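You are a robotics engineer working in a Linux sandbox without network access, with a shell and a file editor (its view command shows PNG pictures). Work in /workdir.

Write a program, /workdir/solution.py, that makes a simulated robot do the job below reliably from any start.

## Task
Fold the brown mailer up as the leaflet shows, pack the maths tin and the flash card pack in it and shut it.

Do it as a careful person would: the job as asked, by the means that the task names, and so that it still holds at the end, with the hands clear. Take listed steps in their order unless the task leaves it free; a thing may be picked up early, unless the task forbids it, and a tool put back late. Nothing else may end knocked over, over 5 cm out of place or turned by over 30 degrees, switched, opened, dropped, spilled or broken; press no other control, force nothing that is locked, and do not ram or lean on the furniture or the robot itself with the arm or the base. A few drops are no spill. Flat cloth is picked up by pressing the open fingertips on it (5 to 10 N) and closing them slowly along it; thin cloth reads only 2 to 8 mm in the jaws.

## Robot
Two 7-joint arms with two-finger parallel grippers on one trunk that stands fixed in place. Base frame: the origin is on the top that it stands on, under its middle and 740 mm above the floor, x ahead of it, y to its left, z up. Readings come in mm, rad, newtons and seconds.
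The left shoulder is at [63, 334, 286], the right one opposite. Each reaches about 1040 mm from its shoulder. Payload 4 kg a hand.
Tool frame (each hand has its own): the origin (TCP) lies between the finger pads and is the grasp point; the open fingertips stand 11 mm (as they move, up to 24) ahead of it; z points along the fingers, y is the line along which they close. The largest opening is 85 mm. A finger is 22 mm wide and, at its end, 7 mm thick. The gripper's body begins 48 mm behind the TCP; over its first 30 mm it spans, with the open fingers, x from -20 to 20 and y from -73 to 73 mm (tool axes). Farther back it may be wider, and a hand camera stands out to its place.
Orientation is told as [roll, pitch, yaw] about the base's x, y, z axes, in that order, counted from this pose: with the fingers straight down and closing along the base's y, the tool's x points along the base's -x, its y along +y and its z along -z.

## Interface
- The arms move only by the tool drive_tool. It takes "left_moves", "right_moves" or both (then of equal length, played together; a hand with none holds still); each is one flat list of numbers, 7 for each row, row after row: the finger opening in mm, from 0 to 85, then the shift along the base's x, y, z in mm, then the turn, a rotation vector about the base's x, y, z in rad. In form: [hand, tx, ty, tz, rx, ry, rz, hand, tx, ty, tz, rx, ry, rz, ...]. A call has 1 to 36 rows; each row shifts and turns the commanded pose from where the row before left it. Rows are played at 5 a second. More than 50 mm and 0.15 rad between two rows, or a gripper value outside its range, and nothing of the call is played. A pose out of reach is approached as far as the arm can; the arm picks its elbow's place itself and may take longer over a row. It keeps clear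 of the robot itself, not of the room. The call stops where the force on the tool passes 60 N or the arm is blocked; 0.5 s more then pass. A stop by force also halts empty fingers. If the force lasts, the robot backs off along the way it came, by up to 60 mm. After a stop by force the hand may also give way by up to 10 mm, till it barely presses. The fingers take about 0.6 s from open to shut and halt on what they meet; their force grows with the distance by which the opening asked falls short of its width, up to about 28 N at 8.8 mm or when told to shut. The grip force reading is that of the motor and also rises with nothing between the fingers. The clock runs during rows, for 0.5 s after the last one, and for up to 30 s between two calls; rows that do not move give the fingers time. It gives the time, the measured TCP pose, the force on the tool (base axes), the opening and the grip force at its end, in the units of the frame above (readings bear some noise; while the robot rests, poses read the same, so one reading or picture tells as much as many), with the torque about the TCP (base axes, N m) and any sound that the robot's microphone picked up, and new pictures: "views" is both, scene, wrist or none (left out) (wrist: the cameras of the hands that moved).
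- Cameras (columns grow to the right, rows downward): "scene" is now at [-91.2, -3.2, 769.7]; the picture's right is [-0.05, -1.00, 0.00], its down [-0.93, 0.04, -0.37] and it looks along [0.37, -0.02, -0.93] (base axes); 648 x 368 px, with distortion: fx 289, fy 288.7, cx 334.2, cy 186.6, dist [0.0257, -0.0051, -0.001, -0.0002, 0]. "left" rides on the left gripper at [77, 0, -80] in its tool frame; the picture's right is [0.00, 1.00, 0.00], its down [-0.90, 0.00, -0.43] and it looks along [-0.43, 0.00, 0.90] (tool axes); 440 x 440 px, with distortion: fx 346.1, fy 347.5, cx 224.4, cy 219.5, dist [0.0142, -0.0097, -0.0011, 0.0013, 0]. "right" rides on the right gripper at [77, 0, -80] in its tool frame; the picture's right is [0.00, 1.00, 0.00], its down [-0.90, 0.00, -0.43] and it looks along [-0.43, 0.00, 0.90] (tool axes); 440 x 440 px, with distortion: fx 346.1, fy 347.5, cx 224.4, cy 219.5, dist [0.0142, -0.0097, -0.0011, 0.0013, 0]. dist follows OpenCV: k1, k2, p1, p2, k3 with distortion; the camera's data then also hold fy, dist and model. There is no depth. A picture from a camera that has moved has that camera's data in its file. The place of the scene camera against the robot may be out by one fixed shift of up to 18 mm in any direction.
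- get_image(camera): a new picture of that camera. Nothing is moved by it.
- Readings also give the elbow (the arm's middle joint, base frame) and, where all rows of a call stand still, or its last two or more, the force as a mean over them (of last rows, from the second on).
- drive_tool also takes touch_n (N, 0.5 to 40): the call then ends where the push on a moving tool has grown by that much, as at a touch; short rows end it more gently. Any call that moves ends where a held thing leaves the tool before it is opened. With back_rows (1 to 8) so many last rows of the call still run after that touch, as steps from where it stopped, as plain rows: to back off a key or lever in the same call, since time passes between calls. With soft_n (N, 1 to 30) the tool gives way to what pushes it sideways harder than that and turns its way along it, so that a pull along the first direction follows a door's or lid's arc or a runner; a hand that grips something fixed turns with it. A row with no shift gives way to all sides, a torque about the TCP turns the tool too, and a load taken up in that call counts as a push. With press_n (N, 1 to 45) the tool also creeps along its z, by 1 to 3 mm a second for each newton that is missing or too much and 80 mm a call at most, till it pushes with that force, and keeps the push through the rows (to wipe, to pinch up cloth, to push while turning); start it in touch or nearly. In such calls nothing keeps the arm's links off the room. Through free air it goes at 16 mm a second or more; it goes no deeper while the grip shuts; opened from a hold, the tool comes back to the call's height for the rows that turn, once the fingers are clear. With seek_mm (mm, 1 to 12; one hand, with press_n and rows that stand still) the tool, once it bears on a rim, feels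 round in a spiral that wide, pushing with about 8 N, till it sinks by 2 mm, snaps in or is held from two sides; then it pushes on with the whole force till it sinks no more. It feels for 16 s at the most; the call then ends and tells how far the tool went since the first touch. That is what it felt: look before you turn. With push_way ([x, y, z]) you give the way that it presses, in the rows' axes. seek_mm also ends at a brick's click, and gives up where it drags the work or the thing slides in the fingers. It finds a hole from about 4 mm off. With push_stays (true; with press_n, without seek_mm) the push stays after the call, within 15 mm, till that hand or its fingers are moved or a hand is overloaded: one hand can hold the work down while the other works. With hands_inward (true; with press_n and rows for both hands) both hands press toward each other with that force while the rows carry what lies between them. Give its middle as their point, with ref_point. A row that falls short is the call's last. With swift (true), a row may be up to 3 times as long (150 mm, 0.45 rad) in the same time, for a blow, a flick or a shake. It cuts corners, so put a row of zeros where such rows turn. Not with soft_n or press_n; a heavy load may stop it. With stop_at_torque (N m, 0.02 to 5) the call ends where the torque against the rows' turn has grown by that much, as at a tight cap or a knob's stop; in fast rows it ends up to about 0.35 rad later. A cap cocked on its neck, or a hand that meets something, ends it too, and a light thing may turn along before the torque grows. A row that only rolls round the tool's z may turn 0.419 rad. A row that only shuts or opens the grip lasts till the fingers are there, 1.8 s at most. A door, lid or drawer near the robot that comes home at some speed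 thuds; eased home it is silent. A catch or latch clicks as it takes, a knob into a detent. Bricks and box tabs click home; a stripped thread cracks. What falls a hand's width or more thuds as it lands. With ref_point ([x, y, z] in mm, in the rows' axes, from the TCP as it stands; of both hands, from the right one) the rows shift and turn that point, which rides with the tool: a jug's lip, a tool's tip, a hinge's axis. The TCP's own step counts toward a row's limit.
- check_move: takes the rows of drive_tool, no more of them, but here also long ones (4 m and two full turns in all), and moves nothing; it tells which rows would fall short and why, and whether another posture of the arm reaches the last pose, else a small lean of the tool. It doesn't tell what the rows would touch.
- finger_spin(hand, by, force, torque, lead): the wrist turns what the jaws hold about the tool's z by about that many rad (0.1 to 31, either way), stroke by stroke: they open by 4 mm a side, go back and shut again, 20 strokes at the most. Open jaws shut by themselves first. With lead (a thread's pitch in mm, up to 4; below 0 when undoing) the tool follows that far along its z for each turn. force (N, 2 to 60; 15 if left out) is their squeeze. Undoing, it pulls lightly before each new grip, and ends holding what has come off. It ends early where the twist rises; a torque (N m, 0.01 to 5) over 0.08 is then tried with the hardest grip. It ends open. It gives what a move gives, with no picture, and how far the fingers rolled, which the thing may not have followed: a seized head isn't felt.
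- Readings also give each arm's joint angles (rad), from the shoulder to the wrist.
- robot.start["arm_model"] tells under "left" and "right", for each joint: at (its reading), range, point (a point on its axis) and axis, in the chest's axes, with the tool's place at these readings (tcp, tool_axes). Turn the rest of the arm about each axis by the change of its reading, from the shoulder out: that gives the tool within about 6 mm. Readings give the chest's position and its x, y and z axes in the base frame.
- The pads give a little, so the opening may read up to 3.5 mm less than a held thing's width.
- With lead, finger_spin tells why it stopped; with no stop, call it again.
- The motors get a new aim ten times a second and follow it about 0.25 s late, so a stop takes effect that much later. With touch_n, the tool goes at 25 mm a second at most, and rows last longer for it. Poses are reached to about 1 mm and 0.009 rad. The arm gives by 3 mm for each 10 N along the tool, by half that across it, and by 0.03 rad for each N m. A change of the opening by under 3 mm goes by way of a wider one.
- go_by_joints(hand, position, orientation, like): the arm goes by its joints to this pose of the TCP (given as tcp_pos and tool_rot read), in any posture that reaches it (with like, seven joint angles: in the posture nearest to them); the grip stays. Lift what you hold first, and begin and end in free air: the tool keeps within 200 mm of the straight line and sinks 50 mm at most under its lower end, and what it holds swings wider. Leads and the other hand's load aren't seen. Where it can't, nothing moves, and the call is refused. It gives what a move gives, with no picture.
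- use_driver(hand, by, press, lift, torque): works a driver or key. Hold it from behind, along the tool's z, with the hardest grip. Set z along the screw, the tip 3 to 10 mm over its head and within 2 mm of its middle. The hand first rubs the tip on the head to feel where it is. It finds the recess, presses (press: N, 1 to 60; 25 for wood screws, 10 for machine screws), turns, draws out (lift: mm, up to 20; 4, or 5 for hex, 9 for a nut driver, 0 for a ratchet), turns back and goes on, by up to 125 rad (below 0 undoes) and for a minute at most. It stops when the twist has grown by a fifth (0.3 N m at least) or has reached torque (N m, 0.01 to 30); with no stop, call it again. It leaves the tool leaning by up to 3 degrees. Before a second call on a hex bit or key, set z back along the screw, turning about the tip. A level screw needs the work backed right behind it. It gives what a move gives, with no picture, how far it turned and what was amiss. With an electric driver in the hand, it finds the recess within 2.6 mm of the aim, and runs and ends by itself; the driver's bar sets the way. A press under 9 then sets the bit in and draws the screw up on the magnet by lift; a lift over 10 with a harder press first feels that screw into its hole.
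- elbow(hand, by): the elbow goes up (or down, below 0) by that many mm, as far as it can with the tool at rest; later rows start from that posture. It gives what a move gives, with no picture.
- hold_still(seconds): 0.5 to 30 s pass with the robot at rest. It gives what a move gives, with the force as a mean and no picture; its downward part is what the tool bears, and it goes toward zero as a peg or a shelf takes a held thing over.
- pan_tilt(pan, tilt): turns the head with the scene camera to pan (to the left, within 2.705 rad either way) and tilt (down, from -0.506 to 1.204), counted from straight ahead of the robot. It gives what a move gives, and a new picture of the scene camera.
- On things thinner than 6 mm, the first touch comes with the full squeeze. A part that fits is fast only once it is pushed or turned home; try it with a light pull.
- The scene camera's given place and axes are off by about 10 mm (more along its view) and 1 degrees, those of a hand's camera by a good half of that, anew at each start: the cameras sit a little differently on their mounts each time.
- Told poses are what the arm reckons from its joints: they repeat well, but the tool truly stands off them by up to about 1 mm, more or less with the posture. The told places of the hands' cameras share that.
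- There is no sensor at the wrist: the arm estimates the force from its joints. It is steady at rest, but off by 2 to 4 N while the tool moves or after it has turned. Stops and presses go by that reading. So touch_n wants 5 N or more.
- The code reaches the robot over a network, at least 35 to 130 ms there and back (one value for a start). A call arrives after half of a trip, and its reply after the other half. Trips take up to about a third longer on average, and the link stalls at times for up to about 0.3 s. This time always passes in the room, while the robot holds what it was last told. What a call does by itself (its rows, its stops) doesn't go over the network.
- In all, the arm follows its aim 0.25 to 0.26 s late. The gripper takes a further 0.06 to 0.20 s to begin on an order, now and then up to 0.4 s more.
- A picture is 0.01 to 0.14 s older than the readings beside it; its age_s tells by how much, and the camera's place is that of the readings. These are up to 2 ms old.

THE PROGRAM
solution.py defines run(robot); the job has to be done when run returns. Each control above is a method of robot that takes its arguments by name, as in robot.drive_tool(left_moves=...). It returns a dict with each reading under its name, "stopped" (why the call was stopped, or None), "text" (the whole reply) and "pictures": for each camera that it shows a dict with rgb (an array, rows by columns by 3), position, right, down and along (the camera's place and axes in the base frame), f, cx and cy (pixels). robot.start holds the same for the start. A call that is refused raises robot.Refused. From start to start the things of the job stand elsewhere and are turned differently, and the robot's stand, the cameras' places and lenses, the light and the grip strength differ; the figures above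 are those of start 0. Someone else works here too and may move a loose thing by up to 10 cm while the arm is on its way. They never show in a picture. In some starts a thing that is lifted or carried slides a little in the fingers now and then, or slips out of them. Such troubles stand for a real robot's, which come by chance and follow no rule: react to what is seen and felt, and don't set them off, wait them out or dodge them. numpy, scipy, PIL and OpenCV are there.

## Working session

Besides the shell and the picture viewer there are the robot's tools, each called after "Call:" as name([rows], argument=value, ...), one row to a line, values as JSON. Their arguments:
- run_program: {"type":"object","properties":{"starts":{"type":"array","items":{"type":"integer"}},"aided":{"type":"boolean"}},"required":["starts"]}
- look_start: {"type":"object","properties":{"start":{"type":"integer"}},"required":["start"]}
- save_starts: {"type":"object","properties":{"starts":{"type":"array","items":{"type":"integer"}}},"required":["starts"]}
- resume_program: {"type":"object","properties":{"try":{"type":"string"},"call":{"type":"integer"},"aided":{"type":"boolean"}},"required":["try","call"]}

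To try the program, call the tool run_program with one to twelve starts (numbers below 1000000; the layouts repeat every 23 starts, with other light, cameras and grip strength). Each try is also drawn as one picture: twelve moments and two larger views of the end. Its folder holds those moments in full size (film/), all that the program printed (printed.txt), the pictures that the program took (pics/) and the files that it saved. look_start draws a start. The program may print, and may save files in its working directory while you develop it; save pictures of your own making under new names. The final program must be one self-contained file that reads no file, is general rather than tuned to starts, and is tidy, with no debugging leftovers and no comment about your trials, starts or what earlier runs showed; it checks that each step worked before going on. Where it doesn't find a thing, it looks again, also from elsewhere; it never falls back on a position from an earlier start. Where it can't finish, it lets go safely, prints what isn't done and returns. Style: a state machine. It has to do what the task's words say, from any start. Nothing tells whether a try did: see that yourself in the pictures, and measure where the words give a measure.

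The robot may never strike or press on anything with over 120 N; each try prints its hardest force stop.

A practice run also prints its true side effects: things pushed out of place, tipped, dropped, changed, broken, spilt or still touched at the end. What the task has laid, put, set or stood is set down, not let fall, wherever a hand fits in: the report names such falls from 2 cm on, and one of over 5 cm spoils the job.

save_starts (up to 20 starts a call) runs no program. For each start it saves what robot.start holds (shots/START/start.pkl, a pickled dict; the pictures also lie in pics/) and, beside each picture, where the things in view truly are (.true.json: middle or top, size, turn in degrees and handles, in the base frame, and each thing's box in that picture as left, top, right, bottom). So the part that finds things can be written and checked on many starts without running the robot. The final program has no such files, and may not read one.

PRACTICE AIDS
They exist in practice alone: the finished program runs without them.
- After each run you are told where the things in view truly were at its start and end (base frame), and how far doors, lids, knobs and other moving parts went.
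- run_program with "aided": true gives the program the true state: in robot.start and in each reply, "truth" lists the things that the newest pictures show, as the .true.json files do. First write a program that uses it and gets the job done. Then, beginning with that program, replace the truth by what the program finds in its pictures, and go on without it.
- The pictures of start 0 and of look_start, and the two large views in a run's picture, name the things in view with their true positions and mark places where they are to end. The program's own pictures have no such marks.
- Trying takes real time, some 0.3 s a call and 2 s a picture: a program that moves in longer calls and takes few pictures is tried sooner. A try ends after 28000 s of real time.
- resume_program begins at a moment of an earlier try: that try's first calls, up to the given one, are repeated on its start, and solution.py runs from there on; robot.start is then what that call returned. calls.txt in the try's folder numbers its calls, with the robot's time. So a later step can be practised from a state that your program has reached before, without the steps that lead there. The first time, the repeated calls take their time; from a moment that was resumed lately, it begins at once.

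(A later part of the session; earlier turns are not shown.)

```bash
cd /workdir; python3 -c "
import json,pickle,numpy as np
best={}
for s in range(23):
    th={}
    for c in ['scene','left','right']:
        for t in json.load(open(f'shots/{s}/pics/000_{c}.true.json'))['things']:
            th[t['name']]=t
    if 'leaflet' in th: print(s,th['leaflet'])
    m=th['brown mailer']; a=np.radians(m['yaw']-90); R=np.array([[np.cos(a),np.sin(a),0],[-np.sin(a),np.cos(a),0],[0,0,1]]); c=np.array(m['centre'])*[1,1,0]
    for n,t in th.items():
        if 'pivot' in t:
            best.setdefault(n,[]).append(np.r_[R@(t['centre']-c),R@(t['pivot']-c),R@t['axis'],R@(t.get('handles',[c])[0]-c),t['shut_open'],t['now']])
np.set_printoptions(precision=1,suppress=True,linewidth=200)
for n in sorted(best): print(n,len(best[n]),np.mean(best[n],0))
"
python3 -c "
import pickle, numpy as np, cv2
ims=[]
for s in (1,17):
    d=pickle.load(open(f'/workdir/shots/{s}/start.pkl','rb'))
    im=np.ascontiguousarray(d['pictures']['scene']['rgb'][:,:,::-1])
    ims.append(cv2.resize(im[120:,:480],None,fx=3,fy=3,interpolation=cv2.INTER_CUBIC))
cv2.imwrite('/workdir/pics/a.png',np.clip(np.vstack(ims)*1.6,0,255).astype('uint8'))
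"
```

```text
15 {'name': 'leaflet', 'centre': [-145.0, 540.0, 133.0], 'size': [420.0, 193.0, 265.0], 'yaw': 93.0, 'tilt': 0, 'foot_top_z': [0.0, 265.0]}
18 {'name': 'leaflet', 'centre': [-151.0, 559.0, 133.0], 'size': [420.0, 193.0, 265.0], 'yaw': 101.0, 'tilt': 0, 'foot_top_z': [0.0, 265.0]}
22 {'name': 'leaflet', 'centre': [-134.0, 503.0, 133.0], 'size': [420.0, 193.0, 265.0], 'yaw': 99.0, 'tilt': 0, 'foot_top_z': [0.0, 265.0]}
brown mailer back wall 12 [-97.9   0.2   2.  -66.4   0.2   2.    0.    1.    0.    0.    0.    0.   90.    0.    0. ]
brown mailer front wall 23 [97.9 -0.1  2.  66.5  0.1  2.  -0.  -1.   0.   0.   0.   0.  90.   0.   0. ]
brown mailer left back ear 15 [ -96.9 -134.7    2.   -98.9 -104.8    2.    -1.     0.     0.   -92.9 -159.4    2.    90.     0.     0. ]
brown mailer left front ear 23 [  96.7 -134.8    2.    98.7 -105.     2.    -1.     0.     0.    92.7 -159.5    2.    90.     0.     0. ]
brown mailer left inner wall 21 [  -0.1 -209.2    2.    -0.1 -178.     2.    -1.    -0.     0.    -0.2 -232.4    2.    90.     0.     0. ]
brown mailer left lid wing 2 [-195.9 -120.1    2.  -193.   -96.7    2.    -1.    -0.     0.  -210.3 -142.6    2.    90.     0.     0. ]
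brown mailer left outer wall 20 [  -0.1 -140.     2.     0.  -108.2    2.    -1.    -0.     0.     0.     0.     0.    90.     0.     0. ]
brown mailer left wall top 20 [  -0.1 -174.8    2.    -0.2 -171.2    2.    -1.    -0.     0.     0.     0.     0.    90.     0.     0. ]
brown mailer lid 1 [-193.9   -1.4    2.  -129.    -1.3    2.    -0.     1.     0.     0.     0.     0.    90.     0.     0. ]
brown mailer right back ear 5 [-96.3 135.3   2.  -98.4 105.3   2.    1.   -0.    0.  -92.4 159.8   2.   90.    0.    0. ]
brown mailer right front ear 21 [ 97.  134.7   2.   98.9 104.8   2.    1.    0.    0.   92.9 159.5   2.   90.    0.    0. ]
brown mailer right inner wall 13 [  0.5 209.2   2.    0.2 178.    2.    1.   -0.    0.    0.4 232.5   2.   90.    0.    0. ]
brown mailer right outer wall 19 [  0.2 140.    2.    0.3 108.3   2.    1.   -0.    0.    0.    0.    0.   90.    0.    0. ]
brown mailer right wall top 18 [  0.2 174.8   2.    0.3 171.3   2.    1.   -0.    0.    0.    0.    0.   90.    0.    0. ]
```

View /workdir/pics/a.png

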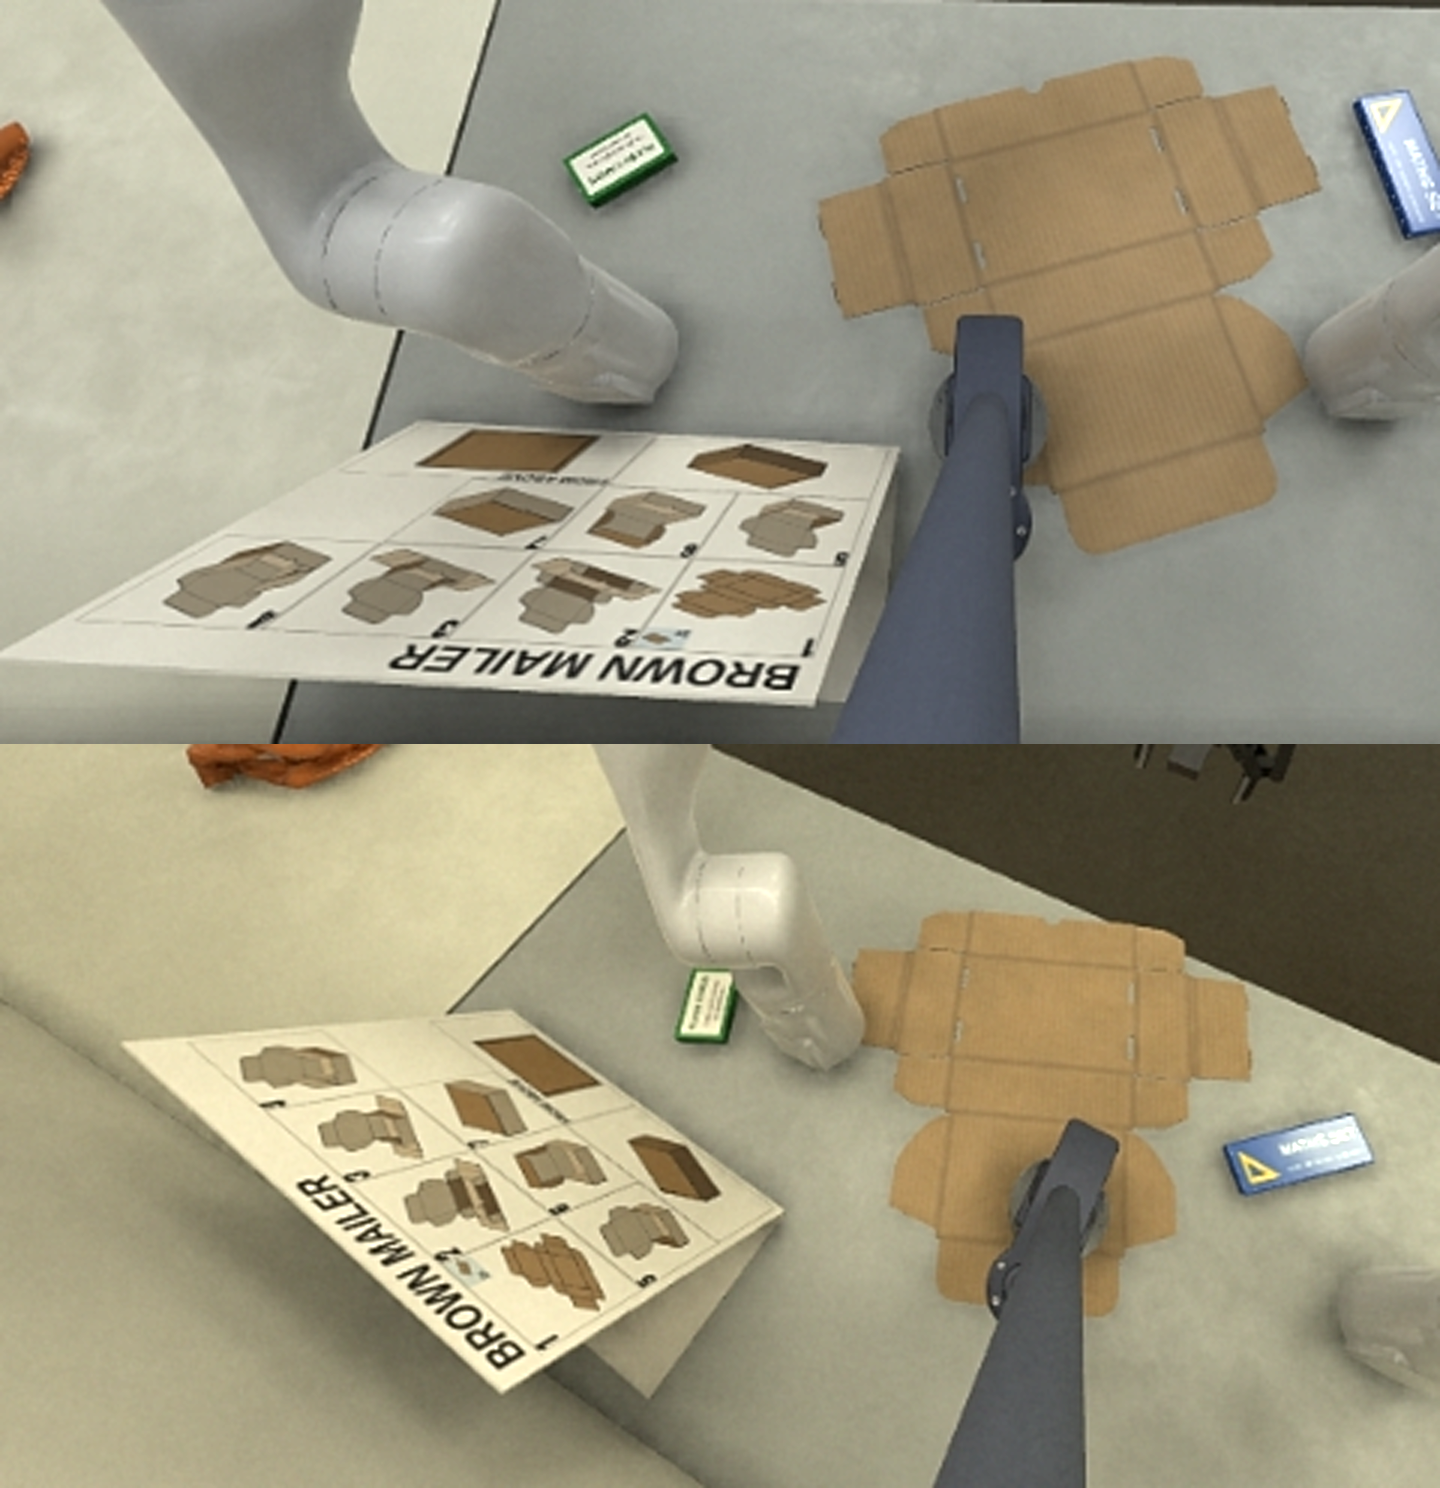

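```bash
mkdir -p /workdir/dev; cd /workdir; cat > dev/lib0.py <<'EOF'
import numpy as np, cv2, pickle
from scipy.spatial.transform import Rotation as Rot
R0=np.diag([-1.,1.,-1.])
def rot_of(rpy): return Rot.from_euler('xyz',rpy).as_matrix()@R0
def rpy_of(R): return Rot.from_matrix(R@R0).as_euler('xyz')
def unit(v): v=np.array(v,float); return v/np.linalg.norm(v)
def look_pose(cam,target,up):
    al=unit(np.array(target,float)-cam); dn=-np.array(up,float); dn=unit(dn-al*(dn@al)); rt=np.cross(dn,al)
    C=np.array([[0,1,0],[-.9025,0,-.4307],[-.4307,0,.9025]]).T
    R=np.array([rt,dn,al]).T@C.T
    return np.array(cam)-R@[77,0,-80],R
EOF
cat dev/lib0.py > solution.py; cat >> solution.py <<'EOF'
def run(robot):
    def look(hand,cam,t,up):
        p,R=look_pose(cam,t,up)
        try:
            r=robot.go_by_joints(hand=hand,position=p.tolist(),orientation=rpy_of(R).tolist())
            print(r['text'])
            r=robot.get_image(camera=hand)
            for t in r.get('truth',[]): print(t)
        except robot.Refused as e: print('refused',e)
    look('right',[300,-100,520],[180,-80,0],[-1,0,0])
    look('right',[300,0,420],[-100,100,150],[0,0,1])
    look('right',[170,120,340],[-110,170,150],[0,0,1])
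    look('right',[90,110,280],[-120,110,160],[0,0,1])
    look('right',[90,170,280],[-120,270,160],[0,0,1])
    look('right',[300,-100,300],[-100,0,200],[0,0,1])
EOF
```

```text
(no output)
```

Call:
run_program(starts=[9], aided=true)

```text
start 9: the program ran to its end; ended at 21 s after 10 calls; force stops 0; side effects: none; picture: runs/004_start9/film.png
truly, at the start (base frame, mm): brown mailer middle [167.0, -82.0, 2.0], turned 101.0 degrees; maths tin middle [177.0, -522.0, 9.0], turned 64.0 degrees; brown mailer inside top [163.0, -82.0, 3.0], turned 101.0 degrees; flash card pack middle [74.0, 208.0, 9.0], turned -142.0 degrees; brown mailer front wall middle [263.0, -63.0, 2.0], turned to 0.0 degrees (shut 90.0, open 0.0); brown mailer left front ear middle [288.0, -195.0, 2.0], turned to -0.0 degrees (shut 90.0, open 0.0)
truly, at the end (base frame, mm): brown mailer middle [167.0, -82.0, 2.0], turned 101.0 degrees; maths tin middle [177.0, -522.0, 9.0], turned 64.0 degrees; brown mailer inside top [163.0, -82.0, 3.0], turned 101.0 degrees; flash card pack middle [74.0, 208.0, 9.0], turned -142.0 degrees; brown mailer front wall middle [263.0, -63.0, 2.0], turned to 0.0 degrees (shut 90.0, open 0.0); brown mailer back wall middle [70.0, -101.0, 2.0], turned to -0.0 degrees (shut 90.0, open 0.0); brown mailer left front ear middle [288.0, -195.0, 2.0], turned to -0.0 degrees (shut 90.0, open 0.0); brown mailer left outer wall middle [194.0, -219.0, 2.0], turned to 0.0 degrees (shut 90.0, open 0.0); brown mailer right front ear middle [236.0, 69.0, 2.0], turned to -0.0 degrees (shut 90.0, open 0.0); brown mailer right outer wall middle [140.0, 56.0, 2.0], turned to 0.0 degrees (shut 90.0, open 0.0); brown mailer left wall top middle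 [201.0, -253.0, 2.0], turned to 0.0 degrees (shut 90.0, open 0.0); brown mailer right wall top middle [133.0, 90.0, 2.0], turned to 0.0 degrees (shut 90.0, open 0.0); brown mailer left back ear middle [98.0, -233.0, 2.0], turned to 0.0 degrees (shut 90.0, open 0.0); brown mailer right back ear middle [46.0, 32.0, 2.0], turned to 0.0 degrees (shut 90.0, open 0.0); brown mailer left inner wall middle [207.0, -287.0, 2.0], turned to 0.0 degrees (shut 90.0, open 0.0); brown mailer right inner wall middle [126.0, 124.0, 2.0], turned to 0.0 degrees (shut 90.0, open 0.0)
truly, parts that move: brown mailer front wall turns from 90 (shut) to 0 (open) degrees: 0 at the start, 0 to 0 on the way, 0 at the end; brown mailer left front ear turns from 90 (shut) to 0 (open) degrees: -0 at the start, -0 to -0 on the way, -0 at the end; brown mailer right inner wall turns from 90 (shut) to 0 (open) degrees: 0 at the start, 0 to 0 on the way, 0 at the end; brown mailer right wall top turns from 90 (shut) to 0 (open) degrees: 0 at the start, 0 to 0 on the way, 0 at the end; brown mailer right outer wall turns from 90 (shut) to 0 (open) degrees: 0 at the start, 0 to 0 on the way, 0 at the end; brown mailer right back ear turns from 90 (shut) to 0 (open) degrees: 0 at the start, 0 to 0 on the way, 0 at the end; brown mailer right front ear turns from 90 (shut) to 0 (open) degrees: -0 at the start, -0 to -0 on the way, -0 at the end; brown mailer back wall turns from 90 (shut) to 0 (open) degrees: -0 at the start, -0 to -0 on the way, -0 at the end
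'size': [90.0, 56.0, 18.0], 'yaw': -142.0, 'tilt': 0, 'foot_top_z': [0.0, 18.0]}
{'name': 'brown mailer front wall', 'centre': [263.0, -63.0, 2.0], 'moves': 'turns', 'axis': [0.19, -0.98, 0.0], 'pivot': [232.0, -69.0, 2.0], 'now': 0.0, 'shut_open': [90.0, 0.0]}
{'name': 'brown mailer back wall', 'centre': [70.0, -101.0, 2.0], 'moves': 'turns', 'axis': [-0.19, 0.98, 0.0], 'pivot': [102.0, -95.0, 2.0], 'now': -0.0, 'shut_open': [90.0, 0.0]}
{'name': 'brown mailer left front ear', 'centre': [288.0, -195.0, 2.0], 'handles': [[289.0, -220.0, 2.0]], 'moves': 'turns', 'axis': [-0.98, -0.19, 0.0], 'pivot': [284.0, -165.0, 2.0], 'now': -0.0, 'shut_open': [90.0, 0.0]}
{'name': 'brown mailer left outer wall', 'centre': [194.0, -219.0, 2.0], 'moves': 'turns', 'axis': [-0.98, -0.19, 0.0], 'pivot': [188.0, -188.0, 2.0], 'now': 0.0, 'shut_open': [90.0, 0.0]}
{'name': 'brown mailer right front ear', 'centre': [236.0, 69.0, 2.0], 'handles': [[227.0, 93.0, 2.0]], 'moves': 'turns', 'axis': [0.98, 0.19, 0.0], 'pivot': [243.0, 40.0, 2.0], 'now': -0.0, 'shut_open': [90.0, 0.0]}
{'name': 'brown mailer right outer wall', 'centre': [140.0, 56.0, 2.0], 'moves': 'turns', 'axis': [0.98, 0.19, 0.0], 'pivot': [146.0, 25.0, 2.0], 'now': 0.0, 'shut_open': [90.0, 0.0]}
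{'name': 'brown mailer left wall top', 'centre': [201.0, -253.0, 2.0], 'moves': 'turns', 'axis': [-0.98, -0.19, 0.0], 'pivot': [200.0, -250.0, 2.0], 'now': 0.0, 'shut_open': [90.0, 0.0]}
{'name': 'brown mailer right wall top', 'centre': [133.0, 90.0, 2.0], 'moves': 'turns', 'axis': [0.98, 0.19, 0.0], 'pivot': [134.0, 86.0, 2.0], 'now': 0.0, 'shut_open': [90.0, 0.0]}
{'name': 'brown mailer left back ear', 'centre': [98.0, -233.0, 2.0], 'handles': [[107.0, -256.0, 2.0]], 'moves': 'turns', 'axis': [-0.98, -0.19, 0.0], 'pivot': [90.0, -204.0, 2.0], 'now': 0.0, 'shut_open': [90.0, 0.0]}
{'name': 'brown mailer right back ear', 'centre': [46.0, 32.0, 2.0], 'handles': [[45.0, 57.0, 2.0]], 'moves': 'turns', 'axis': [0.98, 0.19, 0.0], 'pivot': [50.0, 2.0, 2.0], 'now': 0.0, 'shut_open': [90.0, 0.0]}
{'name': 'brown mailer left inner wall', 'centre': [207.0, -287.0, 2.0], 'handles': [[212.0, -310.0, 2.0]], 'moves': 'turns', 'axis': [-0.98, -0.19, 0.0], 'pivot': [201.0, -256.0, 2.0], 'now': 0.0, 'shut_open': [90.0, 0.0]}
{'name': 'brown mailer right inner wall', 'centre': [126.0, 124.0, 2.0], 'handles': [[122.0, 146.0, 2.0]], 'moves': 'turns', 'axis': [0.98, 0.19, 0.0], 'pivot': [132.0, 93.0, 2.0], 'now': 0.0, 'shut_open': [90.0, 0.0]}
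```

```bash
cd /workdir/runs/004_start9; ls -R .; grep -v "^{" printed.txt | head -40; cat calls.txt | cut -c1-200; cat > /workdir/dev/mont.py <<'EOF'
import sys,cv2,numpy as np,os
# mont.py cols scale gain files...
cols=int(sys.argv[1]); sc=float(sys.argv[2]); g=float(sys.argv[3]); ims=[]
for f in sys.argv[4:]:
    im=cv2.imread(f); im=np.clip(im*g,0,255).astype('uint8'); im=cv2.resize(im,None,fx=sc,fy=sc,interpolation=cv2.INTER_CUBIC if sc>1 else cv2.INTER_AREA)
    cv2.putText(im,os.path.basename(f)[:-4],(4,16),0,0.5,(0,255,255),1); ims.append(im)
h=max(i.shape[0] for i in ims); w=max(i.shape[1] for i in ims)
out=np.zeros((h*-(-len(ims)//cols),w*cols,3),'uint8')
for k,i in enumerate(ims): out[k//cols*h:k//cols*h+i.shape[0],k%cols*w:k%cols*w+i.shape[1]]=i
cv2.imwrite('/workdir/pics/a.png',out)
EOF
python3 /workdir/dev/mont.py 3 1.4 1.4 $(ls pics/*right.png | tail -n 6)
```

```text
.:
calls.txt
film
film.png
pics
printed.txt
solution.py

./film:
00_0s.png
01_0s.png
02_12s.png
03_12s.png
04_12s.png
05_12s.png
06_20s.png
07_20s.png
08_20s.png
09_20s.png
10_21s.png
11_21s.png

./pics:
000_left.json
000_left.png
000_right.json
000_right.png
000_scene.json
000_scene.png
005_right.json
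005_right.png
007_right.json
007_right.png
009_right.json
009_right.png
012_right.json
012_right.png
refused it found no way there; nothing moved
refused it found no way there; nothing moved
clock: 12.0
left_tcp_pos: [540.4, -58.9, 307.8]
left_tool_rot: [0.0, 0.0, 0.0]
left_contact_force: [0.9, 0.8, 0.5]
left_ft_torque: [-0.09, 0.17, 0.0]
left_width: 85.2
left_grasp_force: 0.0
left_joint angles: [0.698, 0.815, 0.066, 0.618, -0.049, 1.709, 2.482]
left_elbow: [297.9, 137.1, 574.0]
right_tcp_pos: [102.9, 131.7, 252.5]
right_tool_rot: [-0.028, 1.431, -0.204]
right_contact_force: [-0.2, -0.1, -3.0]
right_ft_torque: [0.14, 0.23, -0.3]
right_width: 85.2
right_grasp_force: 0.2
right_joint angles: [0.269, 1.518, -1.487, 1.506, 0.061, 1.189, 1.597]
right_elbow: [468.0, -229.1, 314.1]
chest position: [0.0, -0.1, 285.7]
chest axes: [[1.0, 0.0, 0.0], [0.0, 1.0, 0.0], [0.0, 0.0, 1.0]]
head pan, tilt: [-0.244, 1.25]
clock: 13.4
left_tcp_pos: [540.3, -58.8, 307.7]
left_tool_rot: [0.0, 0.0, 0.0]
left_contact_force: [0.6, 1.2, 1.4]
left_ft_torque: [-0.11, 0.11, 0.0]
left_width: 85.2
left_grasp_force: 0.0
left_joint angles: [0.698, 0.815, 0.066, 0.62, -0.047, 1.709, 2.482]
left_elbow: [297.9, 137.1, 574.0]
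right_tcp_pos: [15.0, 110.1, 197.4]
right_tool_rot: [0.007, 1.497, 0.009]
right_contact_force: [0.9, -0.7, -3.9]
right_ft_torque: [0.27, 0.31, -0.39]
right_width: 85.2
right_grasp_force: 0.0
right_joint angles: [0.405, 1.655, -1.431, 1.574, 0.103, 1.148, 1.691]
right_elbow: [450.0, -175.0, 257.0]
chest position: [0.0, -0.1, 285.7]
1 12.0 s go_by_joints
2 12.1 s get_image
3 13.4 s go_by_joints
4 13.6 s get_image
5 16.8 s go_by_joints
6 16.9 s get_image
7 20.4 s go_by_joints
8 20.6 s get_image
```

View /workdir/runs/004_start9/film.png

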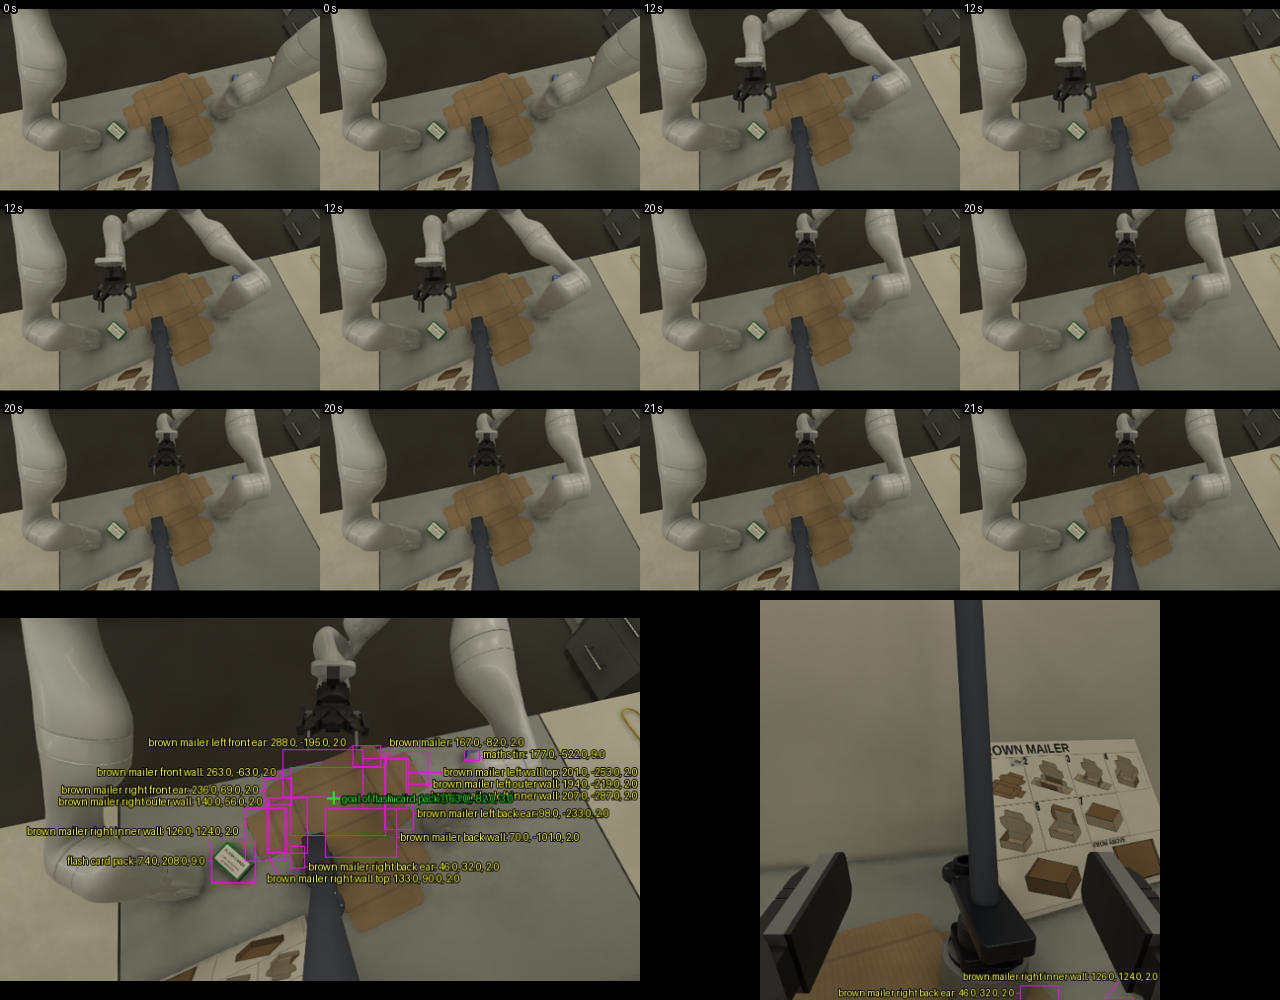

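View /workdir/pics/a.png

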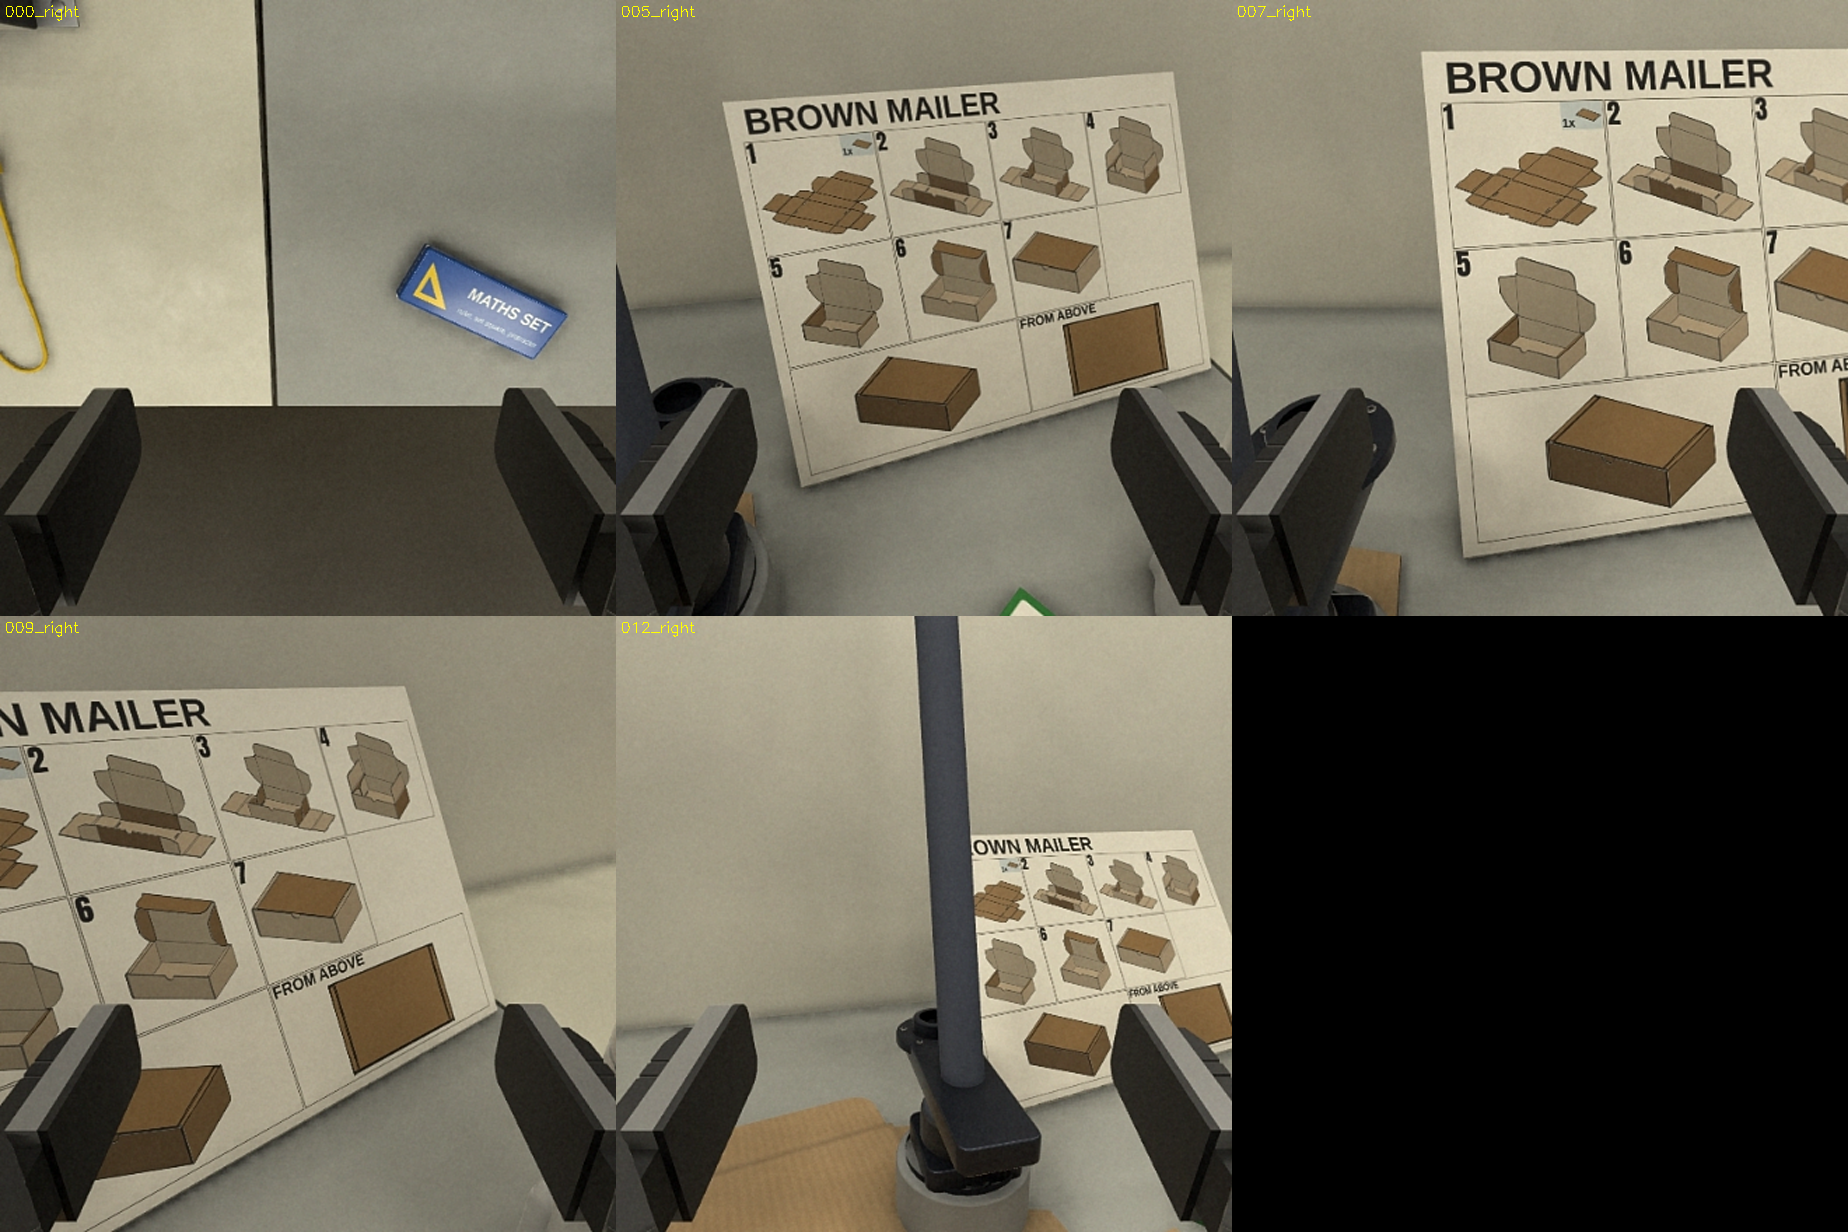

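```bash
cd /workdir; pip list 2>/dev/null | head -30; which gcc g++; cat >> dev/lib0.py <<'EOF'
def project(pic,P):
    d=np.asarray(P,float)-np.asarray(pic['position']); z=d@pic['along']; x=d@pic['right']/z; y=d@pic['down']/z
    k1,k2,p1,p2,k3=pic['dist']; r2=np.minimum(x*x+y*y,4); k=1+r2*(k1+r2*(k2+r2*k3))
    return np.stack([pic['cx']+pic['f']*(x*k+2*p1*x*y+p2*(r2+2*x*x)),pic['cy']+pic['fy']*(y*k+p1*(r2+2*y*y)+2*p2*x*y)],-1)+np.where(z>0,0,1e5)[...,None]
EOF
cat > dev/top.py <<'EOF'
from lib0 import *
ims=[]
X,Y=np.meshgrid(np.arange(500,-300,-3.),np.arange(650,-650,-3.),indexing='ij')
for s in range(23):
    p=pickle.load(open(f'/workdir/shots/{s}/start.pkl','rb'))['pictures']['scene']
    uv=project(p,np.stack([X,Y,0*X],-1)).astype('f4')
    im=np.clip(cv2.remap(p['rgb'],uv[...,0],uv[...,1],1)[:,:,::-1]*1.5,0,255).astype('uint8').copy()
    for x in (0,300,400): cv2.line(im,(0,(500-x)//3),(500,(500-x)//3),(0,0,200))
    cv2.putText(im,str(s),(5,20),0,0.7,(0,255,255),2); ims.append(im)
ims.append(im*0)
cv2.imwrite('/workdir/pics/a.png',np.vstack([np.hstack(ims[4*i:4*i+4]) for i in range(6)]))
EOF
cd dev; python3 top.py
```

```text
which: no gcc in (/usr/local/sbin:/usr/local/bin:/usr/sbin:/usr/bin:/sbin:/bin)
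which: no g++ in (/usr/local/sbin:/usr/local/bin:/usr/sbin:/usr/bin:/sbin:/bin)
```

View /workdir/pics/a.png

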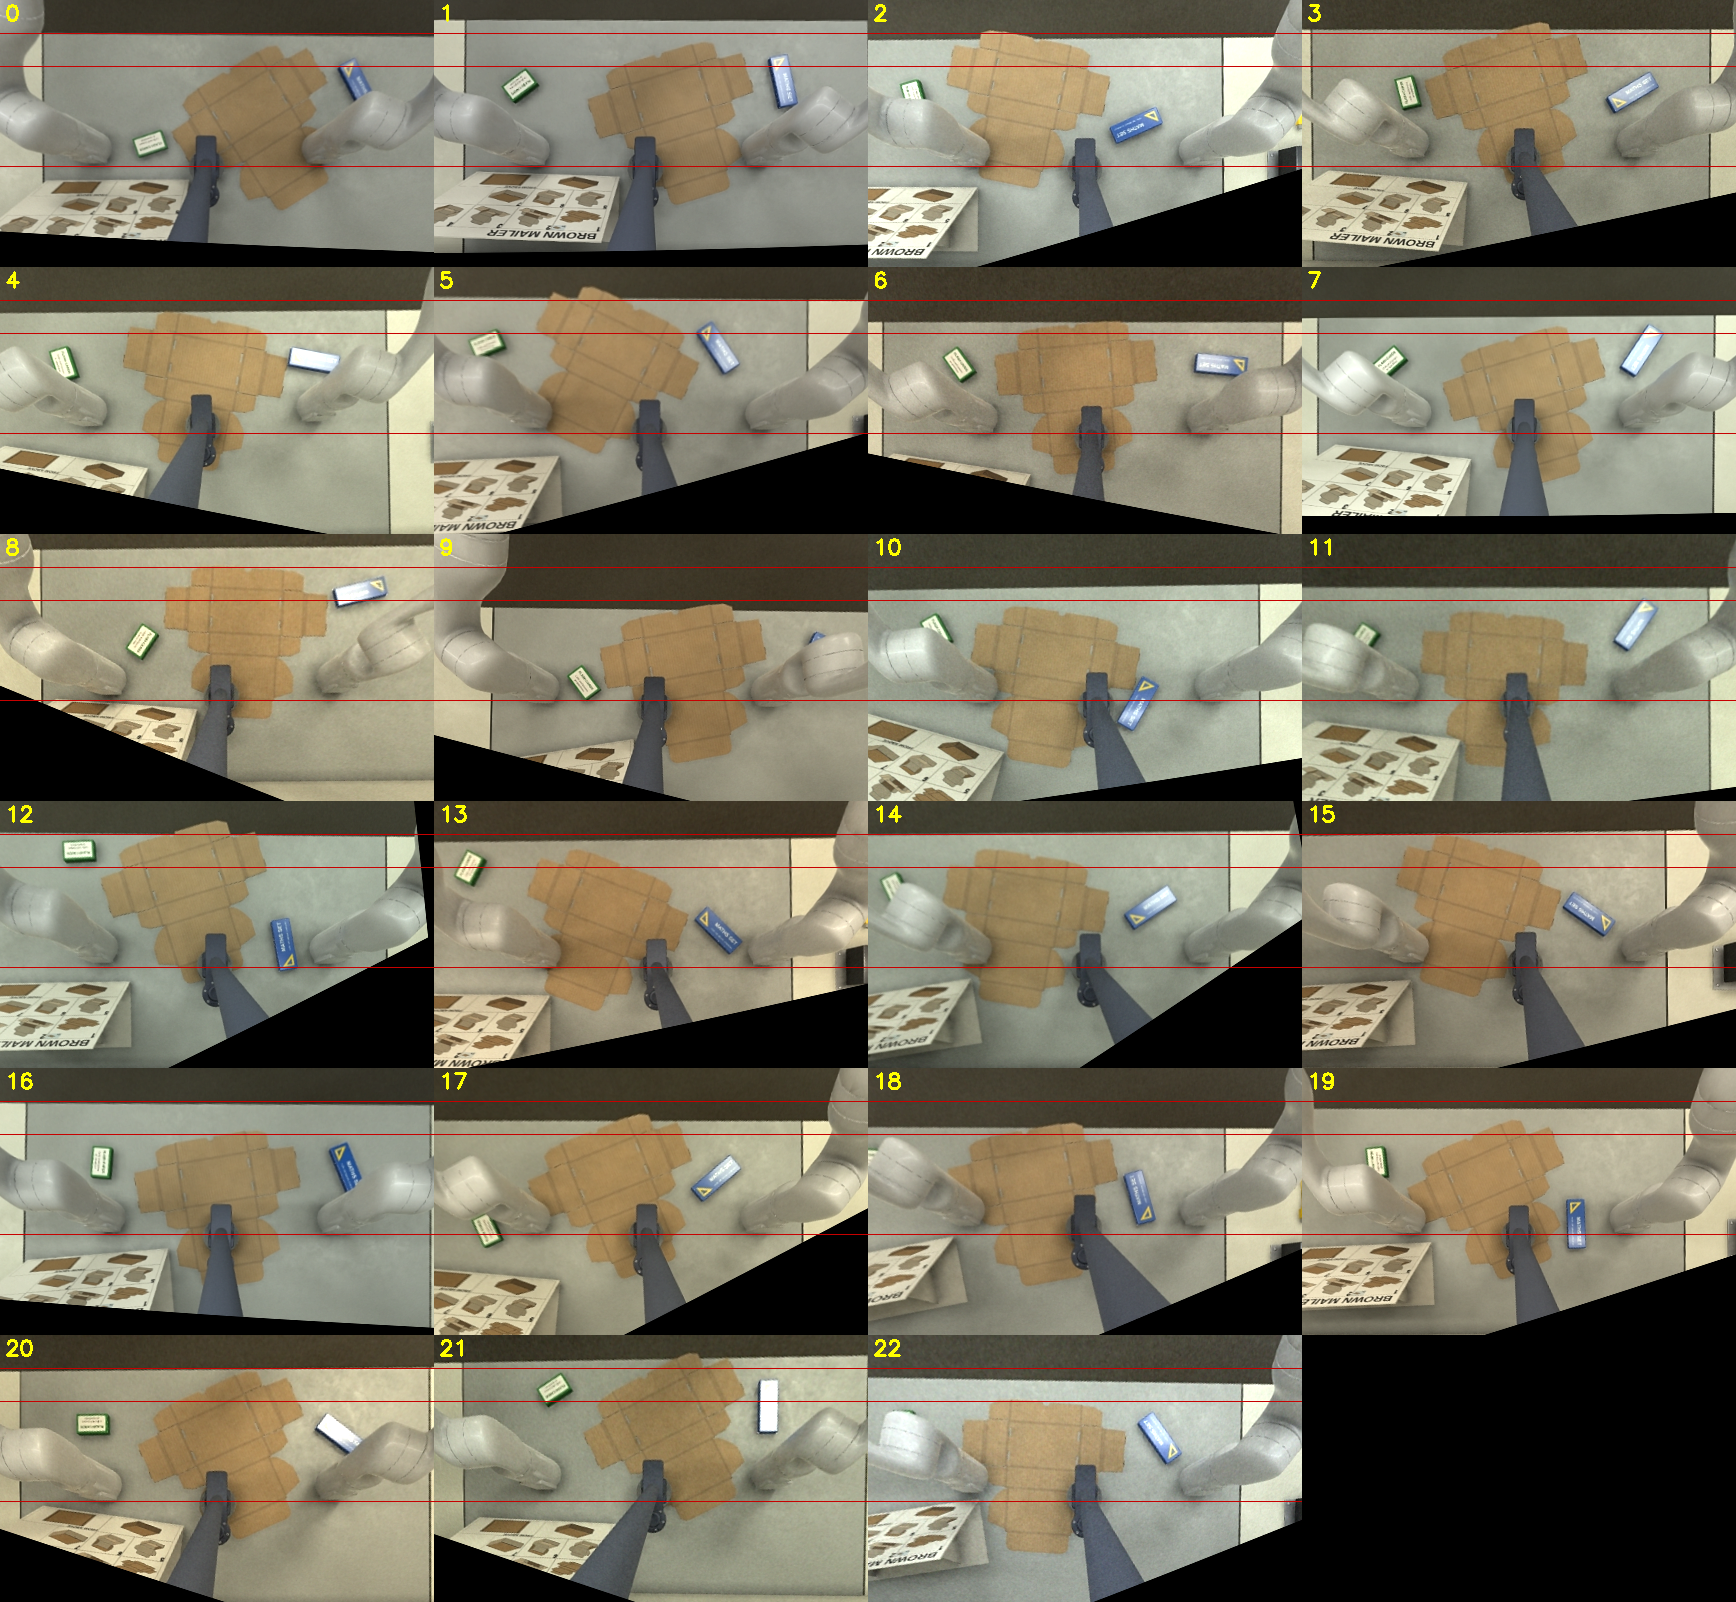

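```bash
cd /workdir; cat >> dev/lib0.py <<'EOF'
np.set_printoptions(precision=1,suppress=True,linewidth=200)
def log(*a):
    with open('log.txt','a') as f: print(*a,file=f)
def frame(z,x):
    z=unit(z); x=np.array(x,float); x=unit(x-z*(x@z)); return np.array([x,np.cross(z,x),z]).T
def Rv(axis,deg): return Rot.from_rotvec(unit(axis)*np.radians(deg)).as_matrix()
def down(head): return frame([0,0,-1],[np.cos(np.radians(head)),np.sin(np.radians(head)),0])
class Pose:
    def __init__(s,p,R,w): s.p=np.array(p,float); s.R=R; s.w=float(w)
    def moved(s,d): return Pose(s.p+d,s.R,s.w)
    def grip(s,w): return Pose(s.p,s.R,w)
    def at(s,z): return Pose([s.p[0],s.p[1],z],s.R,s.w)
def turn(a,b): return Rot.from_matrix(b.R@a.R.T).as_rotvec()
def blend(a,b,t): return Pose(a.p+(b.p-a.p)*t,Rot.from_rotvec(turn(a,b)*t).as_matrix()@a.R,a.w+(b.w-a.w)*t)
def nrows(a,b,step,ang): return int(max(1,np.ceil(np.linalg.norm(b.p-a.p)/step),np.ceil(np.linalg.norm(turn(a,b))/ang),np.ceil(abs(a.w-b.w)/30)))
class Rig:
    def __init__(s,robot):
        s.robot=robot; s.r=robot.start; s.cmd={}; s.truth={}; s.sync(); s.n=0; s.note(s.r)
    def meas(s,h): return Pose(s.r[h+'_tcp_pos'],rot_of(s.r[h+'_tool_rot']),min(85,max(0,s.r[h+'_width'])))
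    def sync(s,hands=('left','right')):
        for h in hands:
            m=s.meas(h); s.cmd[h]=m.grip(s.cmd[h].w) if h in s.cmd else m
    def note(s,r):
        s.seen=[]
        for t in r.get('truth') or []:
            n=t['name'].replace('brown mailer ',''); s.truth[n]=t; s.seen.append(n)
    def F(s,h): return np.array(s.r[h+'_contact_force'])
    def status(s,tag,hands=('left','right')):
        for h in hands:
            m=s.meas(h); log(f"{s.n} {tag} t={s.r['clock']} {h[0]} p",m.p,'err',m.p-s.cmd[h].p,'%.1fd'%np.degrees(np.linalg.norm(turn(m,s.cmd[h]))),'F',s.F(h),'w',s.r[h+'_width'],'q',np.array(s.r[h+'_joint angles']),s.r['stopped'] or '')
        ex=[l for l in s.r['text'].split('\n') if not l.startswith(('left_','right_','clock','chest','head','pictures'))]
        if ex: log('   >>',ex)
    def go(s,left=None,right=None,step=40,ang=0.14,rest=0,tag='',**o):
        ways={h:(w if isinstance(w,list) else [w]) for h,w in (('left',left),('right',right)) if w is not None}
        rows={h:[s.cmd[h]] for h in ways}
        for k in range(max(map(len,ways.values()))):
            leg={h:(rows[h][-1],w[min(k,len(w)-1)]) for h,w in ways.items()}
            n=max(nrows(a,b,step,ang) for a,b in leg.values())
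            for h,(a,b) in leg.items(): rows[h]+=[blend(a,b,(i+1)/n) for i in range(n)]
        for h in rows: rows[h]+=[rows[h][-1]]*rest
        N=len(rows[h])-1
        for i in range(0,N,36):
            mv={}
            for h,r in rows.items():
                r=r[i:i+37]; mv[h+'_moves']=[float(x) for a,b in zip(r,r[1:]) for x in (b.w,*(b.p-a.p),*turn(a,b))]; s.cmd[h]=r[-1]
            s.r=s.robot.drive_tool(**mv,**o); s.n+=1; s.status(tag,ways)
            if s.r['stopped']: s.sync(ways); break
        if 'press_n' in o: s.sync(ways)
        return s.r['stopped']
    def look(s,*cams):
        out=[];seen=[]
        for c in cams:
            r=s.robot.get_image(camera=c); s.n+=1; s.note(r); out.append(r['pictures'][c]); seen+=s.seen
        m=s.truth.get('brown mailer')
        if m: log(s.n,'   LOOK',cams,m['centre'],m['yaw'],m['tilt'],'' if 'brown mailer' in seen else '(old)',{''.join(w[0] for w in n.split()):s.truth[n]['now'] for n in sorted(set(seen)) if 'now' in s.truth[n]})
        return out
EOF
cat dev/lib0.py > solution.py; cat >> solution.py <<'EOF'
def run(robot):
    g=Rig(robot)
    g.go(left=[Pose([400,250,300],down(-90),85),Pose([400,250,300],down(0),85)],right=[Pose([400,-200,300],down(90),85),Pose([260,-20,330],down(0),85)])
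    g.look('right','scene')
    g.go(right=Pose([200,-20,130],down(-12),85)); g.look('right')
    g.go(right=Pose([240,120,130],down(0),85)); g.look('right')
    g.go(right=Pose([120,130,130],down(40),85)); g.look('right')
    g.go(right=Pose([250,-20,100],down(0),85))
    g.go(right=Pose([130,0,40],Rv([0,1,0],60)@down(0),85)); g.look('right')
    g.go(right=Pose([320,-200,60],down(0),0))
    g.go(right=Pose([320,-200,32],down(0),0),rest=3)
    for z in (28,26,25,24,23,22,21,20,21,22,24,26):
        g.go(right=Pose([320,-200,z],down(0),0),rest=3,tag='table')
    g.go(right=[Pose([320,-200,50],down(0),0),Pose([196,-13,40],down(0),0)],rest=3)
    g.go(right=Pose([196,-13,20],down(0),0),step=2,touch_n=6,tag='touch')
    g.go(right=g.cmd['right'],rest=3,tag='still')
    g.go(right=g.cmd['right'],rest=3,tag='still')
    g.go(right=g.cmd['right'].moved([60,0,0]),step=8,rest=3,tag='drag',press_n=8); g.look('scene')
    g.go(right=g.cmd['right'].moved([0,60,0]),step=8,rest=3,tag='drag',press_n=8); g.look('scene')
    g.go(right=g.cmd['right'].moved([0,0,100]))
EOF
```

```text
(no output)
```

Call:
run_program(starts=[4], aided=true)

```text
start 4: the program ran to its end; ended at 50 s after 35 calls; force stops 0; side effects: none; picture: runs/005_start4/film.png
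truly, at the start (base frame, mm): brown mailer middle [196.0, -13.0, 2.0], turned 78.0 degrees; maths tin middle [194.0, -336.0, 9.0], turned -101.0 degrees; brown mailer inside top [192.0, -12.0, 3.0], turned 78.0 degrees; flash card pack middle [193.0, 400.0, 9.0], turned -164.0 degrees; brown mailer left front ear middle [263.0, -165.0, 2.0], turned to -0.0 degrees (shut 90.0, open 0.0); brown mailer right front ear middle [319.0, 99.0, 2.0], turned to -0.0 degrees (shut 90.0, open 0.0); brown mailer right inner wall middle [240.0, 192.0, 2.0], turned to 0.0 degrees (shut 90.0, open 0.0); brown mailer front wall middle [292.0, -33.0, 2.0], turned to 0.0 degrees (shut 90.0, open 0.0); brown mailer right wall top middle [232.0, 158.0, 2.0], turned to 0.0 degrees (shut 90.0, open 0.0); brown mailer right outer wall middle [225.0, 124.0, 2.0], turned to 0.0 degrees (shut 90.0, open 0.0)
truly, at the end (base frame, mm): brown mailer middle [227.0, 17.0, 2.0], turned 80.0 degrees; maths tin middle [194.0, -336.0, 9.0], turned -101.0 degrees; brown mailer inside top [223.0, 17.0, 3.0], turned 80.0 degrees; flash card pack middle [193.0, 400.0, 9.0], turned -164.0 degrees; brown mailer front wall middle [324.0, 0.0, 2.0], turned to 0.1 degrees (shut 90.0, open 0.0); brown mailer right outer wall middle [252.0, 154.0, 2.0], turned to 0.0 degrees (shut 90.0, open 0.0); brown mailer right front ear middle [346.0, 132.0, 2.0], turned to 0.0 degrees (shut 90.0, open 0.0); brown mailer back wall middle [131.0, 34.0, 2.0], turned to -0.0 degrees (shut 90.0, open 0.0); brown mailer right wall top middle [258.0, 189.0, 2.0], turned to 0.0 degrees (shut 90.0, open 0.0); brown mailer right back ear middle [156.0, 166.0, 2.0], turned to 0.0 degrees (shut 90.0, open 0.0); brown mailer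 right inner wall middle [264.0, 223.0, 2.0], turned to 0.0 degrees (shut 90.0, open 0.0); brown mailer left outer wall middle [203.0, -121.0, 2.0], turned to 0.1 degrees (shut 90.0, open 0.0); brown mailer left front ear middle [299.0, -133.0, 2.0], turned to 0.0 degrees (shut 90.0, open 0.0); brown mailer left back ear middle [109.0, -99.0, 2.0], turned to 0.0 degrees (shut 90.0, open 0.0); brown mailer left wall top middle [197.0, -156.0, 2.0], turned to 0.0 degrees (shut 90.0, open 0.0); brown mailer lid middle [36.0, 51.0, 2.0], turned to -0.0 degrees (shut 90.0, open 0.0)
truly, parts that move: brown mailer left front ear turns from 90 (shut) to 0 (open) degrees: -0 at the start, -0 to -0 on the way, 0 at the end; brown mailer right front ear turns from 90 (shut) to 0 (open) degrees: -0 at the start, -0 to -0 on the way, 0 at the end; brown mailer right inner wall turns from 90 (shut) to 0 (open) degrees: 0 at the start, 0 to 0 on the way, 0 at the end; brown mailer front wall turns from 90 (shut) to 0 (open) degrees: 0 at the start, 0 to 0.1 on the way, 0.1 at the end; brown mailer right wall top turns from 90 (shut) to 0 (open) degrees: 0 at the start, 0 to 0 on the way, 0 at the end; brown mailer right outer wall turns from 90 (shut) to 0 (open) degrees: 0 at the start, 0 to 0 on the way, 0 at the end; brown mailer left outer wall turns from 90 (shut) to 0 (open) degrees: 0 at the start, 0 to 0.1 on the way, 0.1 at the end; brown mailer back wall turns from 90 (shut) to 0 (open) degrees: 0 at the start, 0 to 0 on the way, -0 at the end
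```

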